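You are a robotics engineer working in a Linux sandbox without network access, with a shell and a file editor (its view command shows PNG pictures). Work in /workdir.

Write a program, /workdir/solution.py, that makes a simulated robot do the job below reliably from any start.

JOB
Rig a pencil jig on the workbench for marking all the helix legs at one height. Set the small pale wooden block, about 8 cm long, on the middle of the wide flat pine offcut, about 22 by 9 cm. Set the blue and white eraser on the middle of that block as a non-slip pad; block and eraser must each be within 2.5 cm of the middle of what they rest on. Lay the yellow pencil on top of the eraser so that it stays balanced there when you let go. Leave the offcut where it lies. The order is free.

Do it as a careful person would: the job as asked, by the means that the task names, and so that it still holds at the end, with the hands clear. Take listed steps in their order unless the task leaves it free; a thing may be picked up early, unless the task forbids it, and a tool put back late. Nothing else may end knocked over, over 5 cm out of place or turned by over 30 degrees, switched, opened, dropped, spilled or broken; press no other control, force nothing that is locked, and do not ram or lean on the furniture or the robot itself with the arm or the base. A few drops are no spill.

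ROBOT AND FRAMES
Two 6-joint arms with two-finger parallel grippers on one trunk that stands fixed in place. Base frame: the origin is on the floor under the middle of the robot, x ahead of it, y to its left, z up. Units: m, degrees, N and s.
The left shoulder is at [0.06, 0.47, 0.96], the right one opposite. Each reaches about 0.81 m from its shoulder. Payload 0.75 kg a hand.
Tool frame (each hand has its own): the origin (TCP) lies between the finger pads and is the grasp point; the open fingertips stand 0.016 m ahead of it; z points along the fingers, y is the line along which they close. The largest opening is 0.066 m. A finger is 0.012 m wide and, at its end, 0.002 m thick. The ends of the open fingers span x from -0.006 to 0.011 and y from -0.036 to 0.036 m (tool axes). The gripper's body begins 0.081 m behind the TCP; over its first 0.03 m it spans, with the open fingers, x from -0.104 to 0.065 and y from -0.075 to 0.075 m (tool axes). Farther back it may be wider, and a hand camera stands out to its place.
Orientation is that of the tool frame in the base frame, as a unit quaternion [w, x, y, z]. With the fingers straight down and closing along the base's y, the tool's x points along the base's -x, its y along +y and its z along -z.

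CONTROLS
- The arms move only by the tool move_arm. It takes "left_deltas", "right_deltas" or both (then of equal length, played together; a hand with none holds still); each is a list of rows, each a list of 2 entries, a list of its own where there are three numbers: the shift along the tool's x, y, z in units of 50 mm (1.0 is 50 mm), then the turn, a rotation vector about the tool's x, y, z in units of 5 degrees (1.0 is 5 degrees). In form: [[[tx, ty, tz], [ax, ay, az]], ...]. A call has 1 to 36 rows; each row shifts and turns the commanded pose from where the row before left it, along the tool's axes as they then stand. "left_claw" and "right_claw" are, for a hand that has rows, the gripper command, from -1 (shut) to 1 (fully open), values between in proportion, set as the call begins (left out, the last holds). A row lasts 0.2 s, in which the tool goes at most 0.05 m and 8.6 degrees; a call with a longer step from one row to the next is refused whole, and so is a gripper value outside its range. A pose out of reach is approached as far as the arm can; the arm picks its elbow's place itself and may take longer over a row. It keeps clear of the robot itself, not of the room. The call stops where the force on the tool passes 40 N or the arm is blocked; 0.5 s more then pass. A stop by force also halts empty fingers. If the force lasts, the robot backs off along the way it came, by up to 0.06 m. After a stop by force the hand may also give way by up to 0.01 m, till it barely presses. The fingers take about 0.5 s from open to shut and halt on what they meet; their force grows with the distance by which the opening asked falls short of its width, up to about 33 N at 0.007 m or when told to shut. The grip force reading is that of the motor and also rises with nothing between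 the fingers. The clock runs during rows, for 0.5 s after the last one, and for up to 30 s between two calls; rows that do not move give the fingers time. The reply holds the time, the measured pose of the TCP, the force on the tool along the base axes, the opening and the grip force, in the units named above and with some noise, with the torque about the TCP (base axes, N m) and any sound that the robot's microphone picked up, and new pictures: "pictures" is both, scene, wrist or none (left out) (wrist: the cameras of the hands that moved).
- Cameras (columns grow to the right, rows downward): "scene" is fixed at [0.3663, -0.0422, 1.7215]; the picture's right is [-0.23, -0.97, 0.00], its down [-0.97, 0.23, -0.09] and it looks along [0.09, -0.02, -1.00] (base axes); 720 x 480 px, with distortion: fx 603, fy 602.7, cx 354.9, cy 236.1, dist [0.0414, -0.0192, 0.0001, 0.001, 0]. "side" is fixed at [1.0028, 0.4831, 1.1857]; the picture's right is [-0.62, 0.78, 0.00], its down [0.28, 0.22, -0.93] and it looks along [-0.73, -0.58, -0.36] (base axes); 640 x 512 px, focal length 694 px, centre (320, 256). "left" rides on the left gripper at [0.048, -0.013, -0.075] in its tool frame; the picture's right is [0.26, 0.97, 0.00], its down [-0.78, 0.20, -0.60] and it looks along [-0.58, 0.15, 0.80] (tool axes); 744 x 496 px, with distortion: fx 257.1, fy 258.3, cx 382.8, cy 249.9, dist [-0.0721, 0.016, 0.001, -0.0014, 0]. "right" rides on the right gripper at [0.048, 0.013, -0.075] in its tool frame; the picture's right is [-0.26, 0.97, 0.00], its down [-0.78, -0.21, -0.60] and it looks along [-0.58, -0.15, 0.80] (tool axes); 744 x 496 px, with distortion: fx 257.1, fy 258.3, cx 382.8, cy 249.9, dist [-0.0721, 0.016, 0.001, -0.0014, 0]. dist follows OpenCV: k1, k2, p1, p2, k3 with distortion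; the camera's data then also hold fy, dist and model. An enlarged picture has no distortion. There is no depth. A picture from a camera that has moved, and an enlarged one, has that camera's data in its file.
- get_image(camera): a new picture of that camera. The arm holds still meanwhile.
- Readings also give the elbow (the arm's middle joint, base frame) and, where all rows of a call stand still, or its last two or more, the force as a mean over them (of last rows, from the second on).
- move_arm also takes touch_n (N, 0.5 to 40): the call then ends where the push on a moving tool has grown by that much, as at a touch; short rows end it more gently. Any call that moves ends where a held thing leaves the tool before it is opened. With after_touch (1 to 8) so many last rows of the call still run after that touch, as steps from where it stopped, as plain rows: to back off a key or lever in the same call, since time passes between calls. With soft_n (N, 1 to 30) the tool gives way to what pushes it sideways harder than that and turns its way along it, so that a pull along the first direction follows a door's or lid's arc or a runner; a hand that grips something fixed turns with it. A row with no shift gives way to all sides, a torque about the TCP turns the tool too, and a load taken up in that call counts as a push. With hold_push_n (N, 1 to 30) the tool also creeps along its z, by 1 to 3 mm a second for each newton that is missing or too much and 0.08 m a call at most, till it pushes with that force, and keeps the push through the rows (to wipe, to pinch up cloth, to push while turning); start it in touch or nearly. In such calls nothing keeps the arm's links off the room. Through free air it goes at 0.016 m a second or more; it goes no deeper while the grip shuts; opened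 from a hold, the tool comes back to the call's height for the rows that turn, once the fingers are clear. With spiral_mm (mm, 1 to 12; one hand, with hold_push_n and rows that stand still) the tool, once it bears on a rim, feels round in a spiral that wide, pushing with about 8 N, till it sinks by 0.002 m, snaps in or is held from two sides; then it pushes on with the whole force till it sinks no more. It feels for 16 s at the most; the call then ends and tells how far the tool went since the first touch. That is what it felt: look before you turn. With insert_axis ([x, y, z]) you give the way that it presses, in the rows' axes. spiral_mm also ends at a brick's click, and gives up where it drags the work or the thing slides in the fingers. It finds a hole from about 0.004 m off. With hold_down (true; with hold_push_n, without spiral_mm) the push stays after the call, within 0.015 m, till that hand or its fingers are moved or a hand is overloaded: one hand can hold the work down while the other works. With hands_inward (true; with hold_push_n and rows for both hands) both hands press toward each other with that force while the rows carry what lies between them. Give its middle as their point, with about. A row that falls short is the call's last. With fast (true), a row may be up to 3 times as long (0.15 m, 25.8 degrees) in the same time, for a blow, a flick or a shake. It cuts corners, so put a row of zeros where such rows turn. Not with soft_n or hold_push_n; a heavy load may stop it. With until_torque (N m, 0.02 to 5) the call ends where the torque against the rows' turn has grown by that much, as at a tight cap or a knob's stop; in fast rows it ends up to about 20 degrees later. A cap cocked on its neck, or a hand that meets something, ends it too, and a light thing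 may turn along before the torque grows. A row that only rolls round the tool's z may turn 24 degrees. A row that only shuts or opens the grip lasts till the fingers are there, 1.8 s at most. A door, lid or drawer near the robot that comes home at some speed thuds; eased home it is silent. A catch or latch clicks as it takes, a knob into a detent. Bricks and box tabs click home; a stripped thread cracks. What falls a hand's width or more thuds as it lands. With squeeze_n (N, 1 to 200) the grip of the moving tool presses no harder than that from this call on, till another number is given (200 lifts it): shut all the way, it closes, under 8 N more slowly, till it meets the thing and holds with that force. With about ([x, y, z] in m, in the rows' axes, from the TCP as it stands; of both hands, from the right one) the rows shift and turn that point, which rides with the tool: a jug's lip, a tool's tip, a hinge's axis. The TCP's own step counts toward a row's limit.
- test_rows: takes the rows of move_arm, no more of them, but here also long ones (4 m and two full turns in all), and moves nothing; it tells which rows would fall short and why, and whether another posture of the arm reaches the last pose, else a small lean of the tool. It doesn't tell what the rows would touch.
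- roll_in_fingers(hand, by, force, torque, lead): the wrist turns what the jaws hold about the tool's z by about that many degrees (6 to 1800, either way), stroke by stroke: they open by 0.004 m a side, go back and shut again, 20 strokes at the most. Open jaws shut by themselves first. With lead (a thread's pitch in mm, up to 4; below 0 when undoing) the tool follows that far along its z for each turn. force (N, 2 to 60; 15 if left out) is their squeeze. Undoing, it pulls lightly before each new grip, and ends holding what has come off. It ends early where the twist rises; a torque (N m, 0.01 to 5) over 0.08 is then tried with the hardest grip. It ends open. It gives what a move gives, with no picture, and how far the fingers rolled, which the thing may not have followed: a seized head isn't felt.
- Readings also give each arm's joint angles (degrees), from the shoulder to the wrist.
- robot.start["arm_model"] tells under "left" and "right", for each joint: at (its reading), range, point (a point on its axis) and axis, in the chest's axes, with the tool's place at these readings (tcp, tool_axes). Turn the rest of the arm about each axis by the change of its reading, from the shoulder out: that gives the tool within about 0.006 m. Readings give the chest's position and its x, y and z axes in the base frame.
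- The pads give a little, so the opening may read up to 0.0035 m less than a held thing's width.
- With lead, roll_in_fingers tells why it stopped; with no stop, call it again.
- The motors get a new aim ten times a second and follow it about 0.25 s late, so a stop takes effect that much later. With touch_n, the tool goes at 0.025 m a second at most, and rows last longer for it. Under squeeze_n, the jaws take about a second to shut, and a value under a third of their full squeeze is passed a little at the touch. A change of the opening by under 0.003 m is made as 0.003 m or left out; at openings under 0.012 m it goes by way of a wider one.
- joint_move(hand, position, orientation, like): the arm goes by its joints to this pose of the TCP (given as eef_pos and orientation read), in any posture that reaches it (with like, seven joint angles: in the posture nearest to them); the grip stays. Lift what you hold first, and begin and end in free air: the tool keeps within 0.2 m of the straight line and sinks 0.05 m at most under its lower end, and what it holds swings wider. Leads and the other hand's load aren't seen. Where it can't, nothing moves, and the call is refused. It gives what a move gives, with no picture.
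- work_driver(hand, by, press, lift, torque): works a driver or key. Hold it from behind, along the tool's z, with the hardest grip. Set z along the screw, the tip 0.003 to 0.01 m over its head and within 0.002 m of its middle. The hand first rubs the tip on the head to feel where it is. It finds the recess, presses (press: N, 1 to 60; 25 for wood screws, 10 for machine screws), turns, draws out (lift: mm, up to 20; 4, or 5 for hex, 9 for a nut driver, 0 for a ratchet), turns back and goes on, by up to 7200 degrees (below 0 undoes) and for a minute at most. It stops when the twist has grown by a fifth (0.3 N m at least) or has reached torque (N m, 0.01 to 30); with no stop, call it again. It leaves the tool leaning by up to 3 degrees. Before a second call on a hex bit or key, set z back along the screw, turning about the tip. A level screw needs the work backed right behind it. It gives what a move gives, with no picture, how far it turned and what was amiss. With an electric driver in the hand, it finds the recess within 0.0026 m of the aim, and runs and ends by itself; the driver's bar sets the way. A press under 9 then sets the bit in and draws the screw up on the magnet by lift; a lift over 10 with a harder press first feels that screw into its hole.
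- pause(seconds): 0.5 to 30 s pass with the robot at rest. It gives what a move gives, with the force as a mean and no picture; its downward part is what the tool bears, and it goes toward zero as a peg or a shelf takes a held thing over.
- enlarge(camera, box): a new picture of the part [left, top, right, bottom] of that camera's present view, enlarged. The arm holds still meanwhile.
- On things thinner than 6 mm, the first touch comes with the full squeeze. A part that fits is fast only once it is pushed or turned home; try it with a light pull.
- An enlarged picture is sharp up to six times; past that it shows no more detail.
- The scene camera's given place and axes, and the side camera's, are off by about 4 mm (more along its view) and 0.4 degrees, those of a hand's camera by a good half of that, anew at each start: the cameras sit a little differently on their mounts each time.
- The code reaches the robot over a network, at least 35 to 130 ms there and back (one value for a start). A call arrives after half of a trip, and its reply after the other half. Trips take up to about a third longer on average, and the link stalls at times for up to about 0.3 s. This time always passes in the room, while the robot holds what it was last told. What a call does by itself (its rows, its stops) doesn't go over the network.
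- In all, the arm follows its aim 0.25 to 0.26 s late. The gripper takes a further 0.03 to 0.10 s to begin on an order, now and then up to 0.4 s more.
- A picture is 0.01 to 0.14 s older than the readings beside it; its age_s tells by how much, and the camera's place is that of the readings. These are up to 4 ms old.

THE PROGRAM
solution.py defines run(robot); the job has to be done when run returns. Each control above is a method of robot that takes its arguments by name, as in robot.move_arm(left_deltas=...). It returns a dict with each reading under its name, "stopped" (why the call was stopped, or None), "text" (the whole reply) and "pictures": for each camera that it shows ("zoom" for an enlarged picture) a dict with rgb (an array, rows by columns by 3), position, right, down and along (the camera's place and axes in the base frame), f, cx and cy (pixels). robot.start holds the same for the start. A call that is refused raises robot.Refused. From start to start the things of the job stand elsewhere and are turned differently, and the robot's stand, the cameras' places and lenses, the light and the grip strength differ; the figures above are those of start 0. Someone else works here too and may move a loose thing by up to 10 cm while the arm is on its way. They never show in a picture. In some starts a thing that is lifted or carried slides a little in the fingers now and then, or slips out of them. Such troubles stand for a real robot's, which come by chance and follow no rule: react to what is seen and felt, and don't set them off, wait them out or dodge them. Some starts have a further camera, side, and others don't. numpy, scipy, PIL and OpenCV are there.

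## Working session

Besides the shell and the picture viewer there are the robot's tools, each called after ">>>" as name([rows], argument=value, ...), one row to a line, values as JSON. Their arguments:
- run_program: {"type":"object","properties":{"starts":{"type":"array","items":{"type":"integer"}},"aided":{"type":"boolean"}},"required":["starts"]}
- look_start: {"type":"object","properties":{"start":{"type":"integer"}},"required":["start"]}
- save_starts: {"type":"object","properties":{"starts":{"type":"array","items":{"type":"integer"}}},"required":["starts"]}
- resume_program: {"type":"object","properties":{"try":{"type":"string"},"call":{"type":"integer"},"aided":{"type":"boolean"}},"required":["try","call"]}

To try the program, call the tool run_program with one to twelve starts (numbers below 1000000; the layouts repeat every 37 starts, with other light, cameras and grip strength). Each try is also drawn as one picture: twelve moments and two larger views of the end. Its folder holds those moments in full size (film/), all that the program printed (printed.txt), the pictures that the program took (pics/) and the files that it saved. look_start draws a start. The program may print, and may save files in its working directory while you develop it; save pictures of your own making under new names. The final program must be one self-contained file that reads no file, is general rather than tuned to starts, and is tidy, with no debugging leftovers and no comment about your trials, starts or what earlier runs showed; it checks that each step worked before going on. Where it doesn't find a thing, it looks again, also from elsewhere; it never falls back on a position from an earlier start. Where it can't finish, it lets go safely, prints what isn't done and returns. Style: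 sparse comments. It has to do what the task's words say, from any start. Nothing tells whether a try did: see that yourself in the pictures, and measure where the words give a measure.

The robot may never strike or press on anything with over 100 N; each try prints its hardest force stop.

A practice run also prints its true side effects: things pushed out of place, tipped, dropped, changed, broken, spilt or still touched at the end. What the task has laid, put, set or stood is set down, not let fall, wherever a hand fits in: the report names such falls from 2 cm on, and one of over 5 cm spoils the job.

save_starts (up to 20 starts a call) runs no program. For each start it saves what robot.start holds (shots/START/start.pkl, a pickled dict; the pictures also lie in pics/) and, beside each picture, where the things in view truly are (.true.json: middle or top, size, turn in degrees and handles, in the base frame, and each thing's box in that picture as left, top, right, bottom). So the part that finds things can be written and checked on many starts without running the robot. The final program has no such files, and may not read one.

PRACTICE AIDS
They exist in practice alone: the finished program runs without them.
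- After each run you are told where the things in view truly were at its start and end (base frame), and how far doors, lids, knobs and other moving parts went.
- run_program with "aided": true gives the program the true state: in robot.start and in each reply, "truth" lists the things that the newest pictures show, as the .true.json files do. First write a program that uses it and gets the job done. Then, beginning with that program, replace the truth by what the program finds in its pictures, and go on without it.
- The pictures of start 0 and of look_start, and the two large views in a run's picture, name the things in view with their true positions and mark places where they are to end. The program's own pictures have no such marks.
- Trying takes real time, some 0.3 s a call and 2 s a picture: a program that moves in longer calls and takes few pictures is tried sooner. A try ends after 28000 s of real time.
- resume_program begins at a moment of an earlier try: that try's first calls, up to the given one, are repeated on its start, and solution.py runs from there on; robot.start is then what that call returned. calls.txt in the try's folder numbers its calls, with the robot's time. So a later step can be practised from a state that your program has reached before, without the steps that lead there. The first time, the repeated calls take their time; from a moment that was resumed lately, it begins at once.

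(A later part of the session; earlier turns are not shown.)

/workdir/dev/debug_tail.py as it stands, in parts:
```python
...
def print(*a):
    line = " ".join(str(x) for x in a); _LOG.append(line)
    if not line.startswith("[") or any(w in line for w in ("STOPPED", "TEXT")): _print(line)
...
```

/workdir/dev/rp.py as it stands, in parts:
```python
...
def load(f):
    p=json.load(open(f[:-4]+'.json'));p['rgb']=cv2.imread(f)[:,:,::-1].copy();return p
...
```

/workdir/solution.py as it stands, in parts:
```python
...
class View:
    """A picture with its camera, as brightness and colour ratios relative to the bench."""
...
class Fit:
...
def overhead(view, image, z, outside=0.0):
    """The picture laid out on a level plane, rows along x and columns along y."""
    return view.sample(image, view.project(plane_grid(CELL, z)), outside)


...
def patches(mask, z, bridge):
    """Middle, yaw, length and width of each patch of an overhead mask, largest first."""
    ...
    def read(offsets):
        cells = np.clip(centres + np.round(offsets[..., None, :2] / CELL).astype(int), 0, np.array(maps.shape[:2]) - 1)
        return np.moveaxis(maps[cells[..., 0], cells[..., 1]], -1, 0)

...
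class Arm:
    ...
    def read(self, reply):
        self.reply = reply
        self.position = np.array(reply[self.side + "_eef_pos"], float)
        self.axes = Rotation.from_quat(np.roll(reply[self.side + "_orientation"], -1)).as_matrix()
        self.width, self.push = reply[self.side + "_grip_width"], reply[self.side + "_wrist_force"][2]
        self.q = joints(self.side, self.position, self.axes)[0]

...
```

View /workdir/dev/ends029.png

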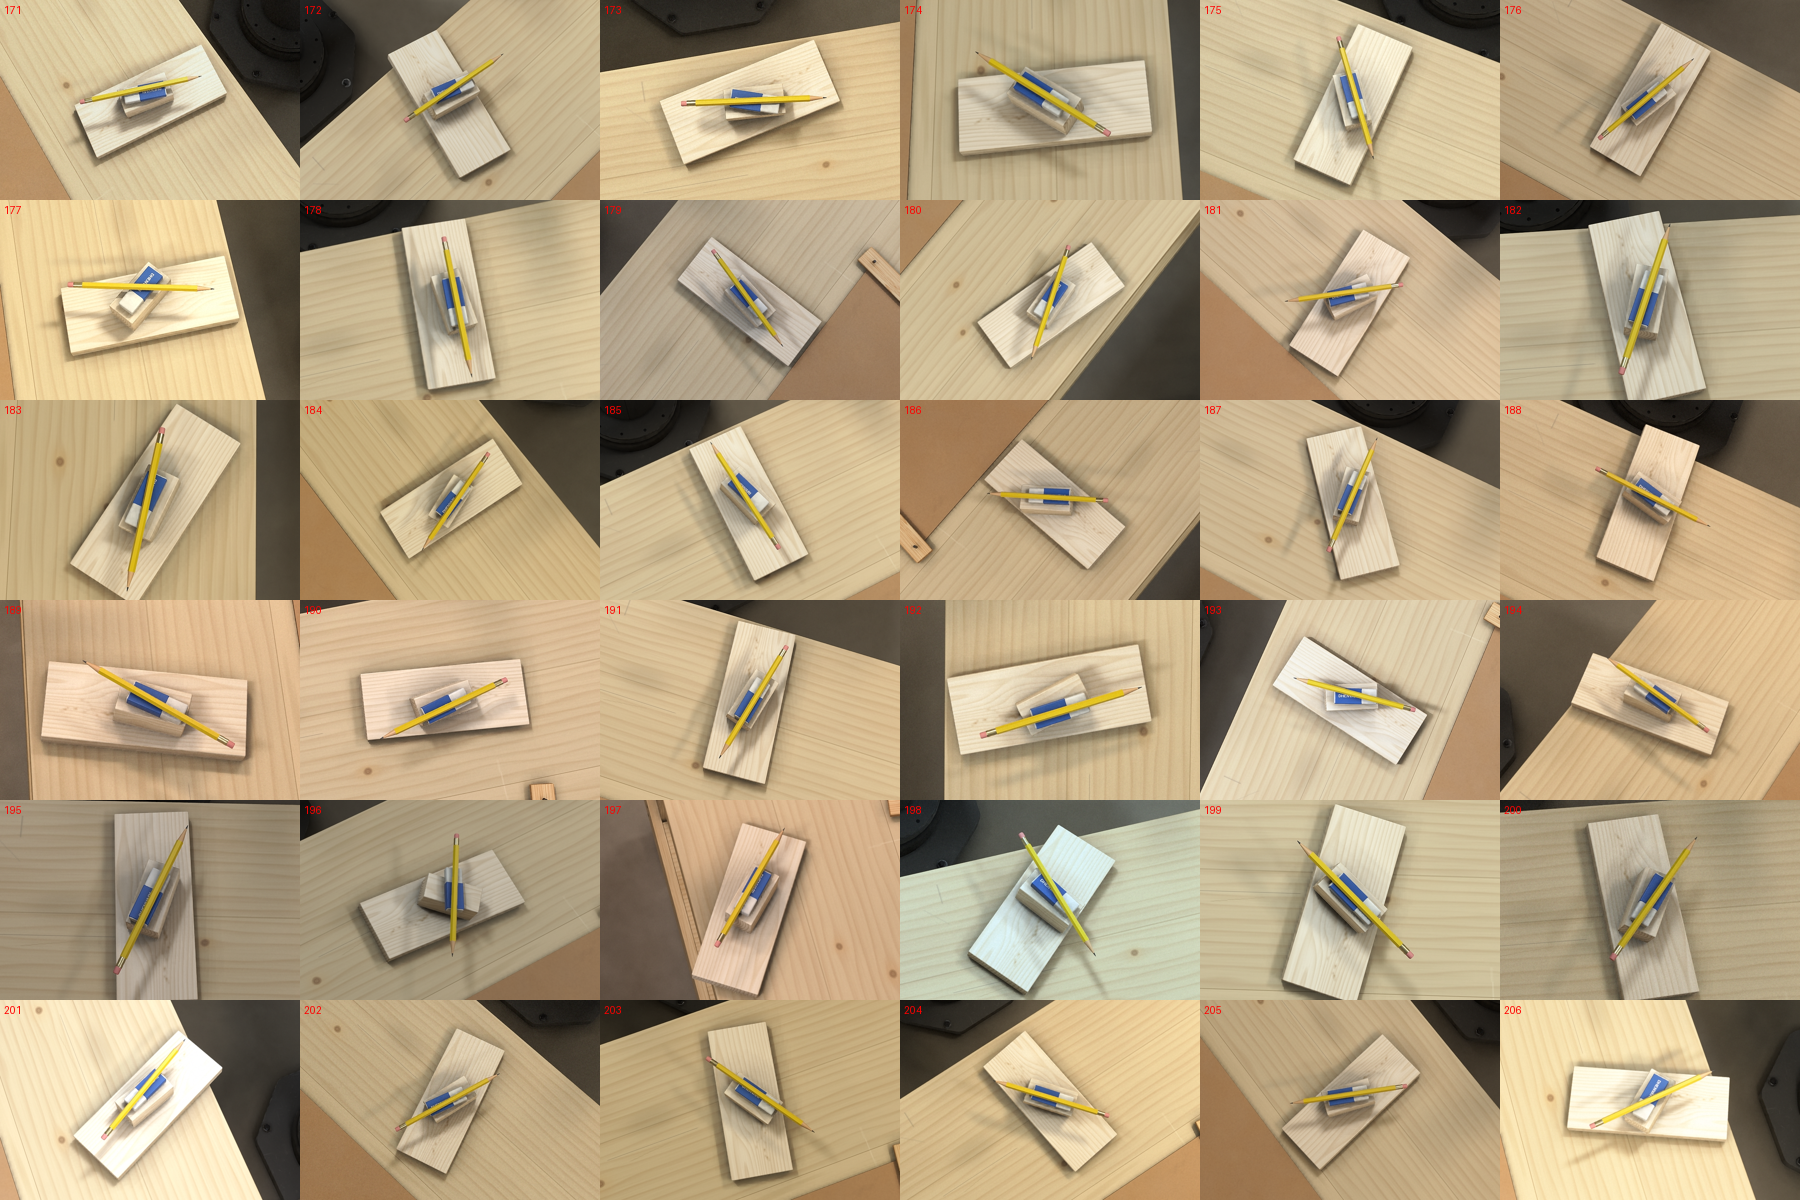

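View /workdir/dev/slips029.png

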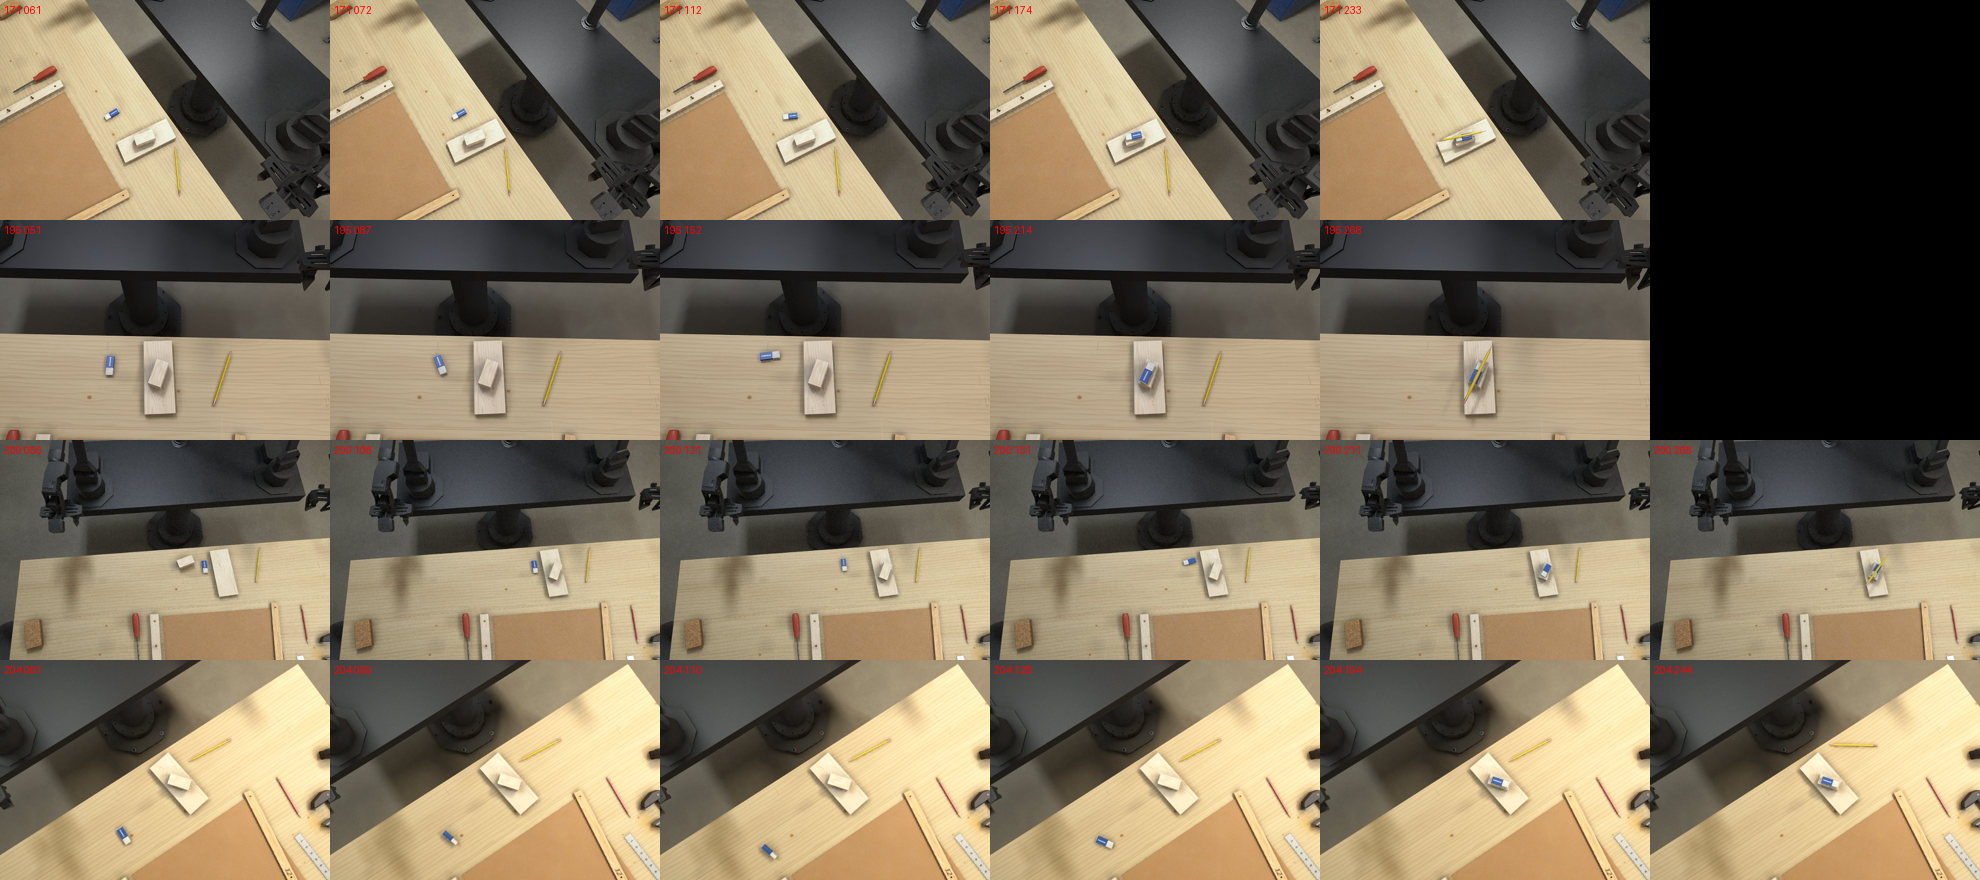

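```bash
cd /workdir && cat > dev/moved029.py <<'E'
import sys,glob,json,numpy as np
from PIL import Image
sys.path.insert(0,'/workdir'); sys.dont_write_bytecode=True
import solution as S
def pic(f):
    d=json.load(open(f[:-4]+'.json')); d=d.get('camera',d) if isinstance(d.get('camera'),dict) else d
    d['rgb']=np.array(Image.open(f).convert('RGB')); return d
for p in sorted(glob.glob('runs/02[789]_start*/printed.txt')):
    if 'Trouble' not in open(p).read(): continue
    d=p[:-12]; fs=sorted(glob.glob(d+'/pics/*_scene.png'))[1:]; out=[]; prev=None
    for f in fs:
        v=S.View(pic(f)); g=next(iter(S.patches(S.overhead(v,v.sleeve,0.812)>0.4,0.812,5)),None)
        n=int(f[-13:-10])
        if g and prev and n-prev[0]<20: out.append(f"pics {prev[0]}->{n}: moved {1e3*np.linalg.norm(g[0]-prev[1]):.0f} mm")
        prev=(n,g[0]) if g else None
    print(d[-3:],out)
im=Image.new('RGB',(1200,300))
for i,f in enumerate(sorted(glob.glob('runs/029_start204/pics/*_scene.png'))[2:6]):
    im.paste(Image.open(f).crop((200,350,320,470)).resize((300,300),Image.LANCZOS),(300*i,0))
im.save('dev/o.png')
E
python dev/moved029.py
```

```text
171 ['pics 61->72: moved 73 mm']
173 ['pics 58->69: moved 78 mm']
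176 ['pics 57->68: moved 81 mm']
178 ['pics 61->72: moved 72 mm']
180 ['pics 56->68: moved 57 mm']
185 ['pics 53->67: moved 60 mm']
188 ['pics 57->68: moved 100 mm']
191 ['pics 129->140: moved 54 mm']
192 ['pics 57->68: moved 82 mm']
195 []
199 ['pics 48->60: moved 90 mm']
200 ['pics 108->121: moved 99 mm']
202 ['pics 56->67: moved 79 mm']
204 ['pics 99->110: moved 60 mm', 'pics 110->128: moved 33 mm']
```

View /workdir/dev/o.png

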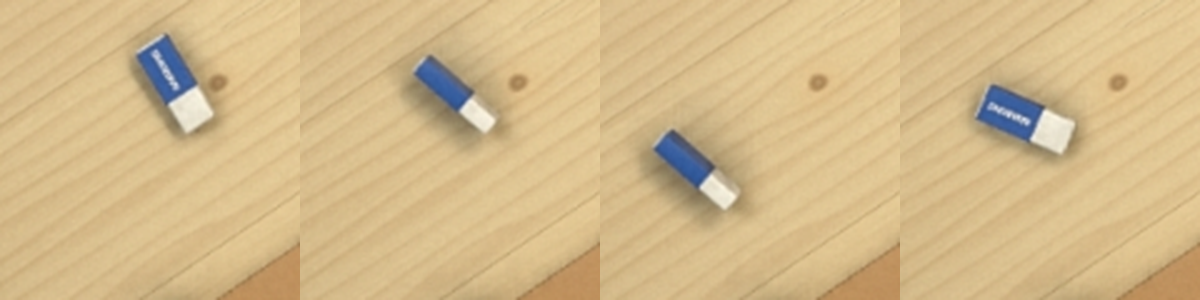

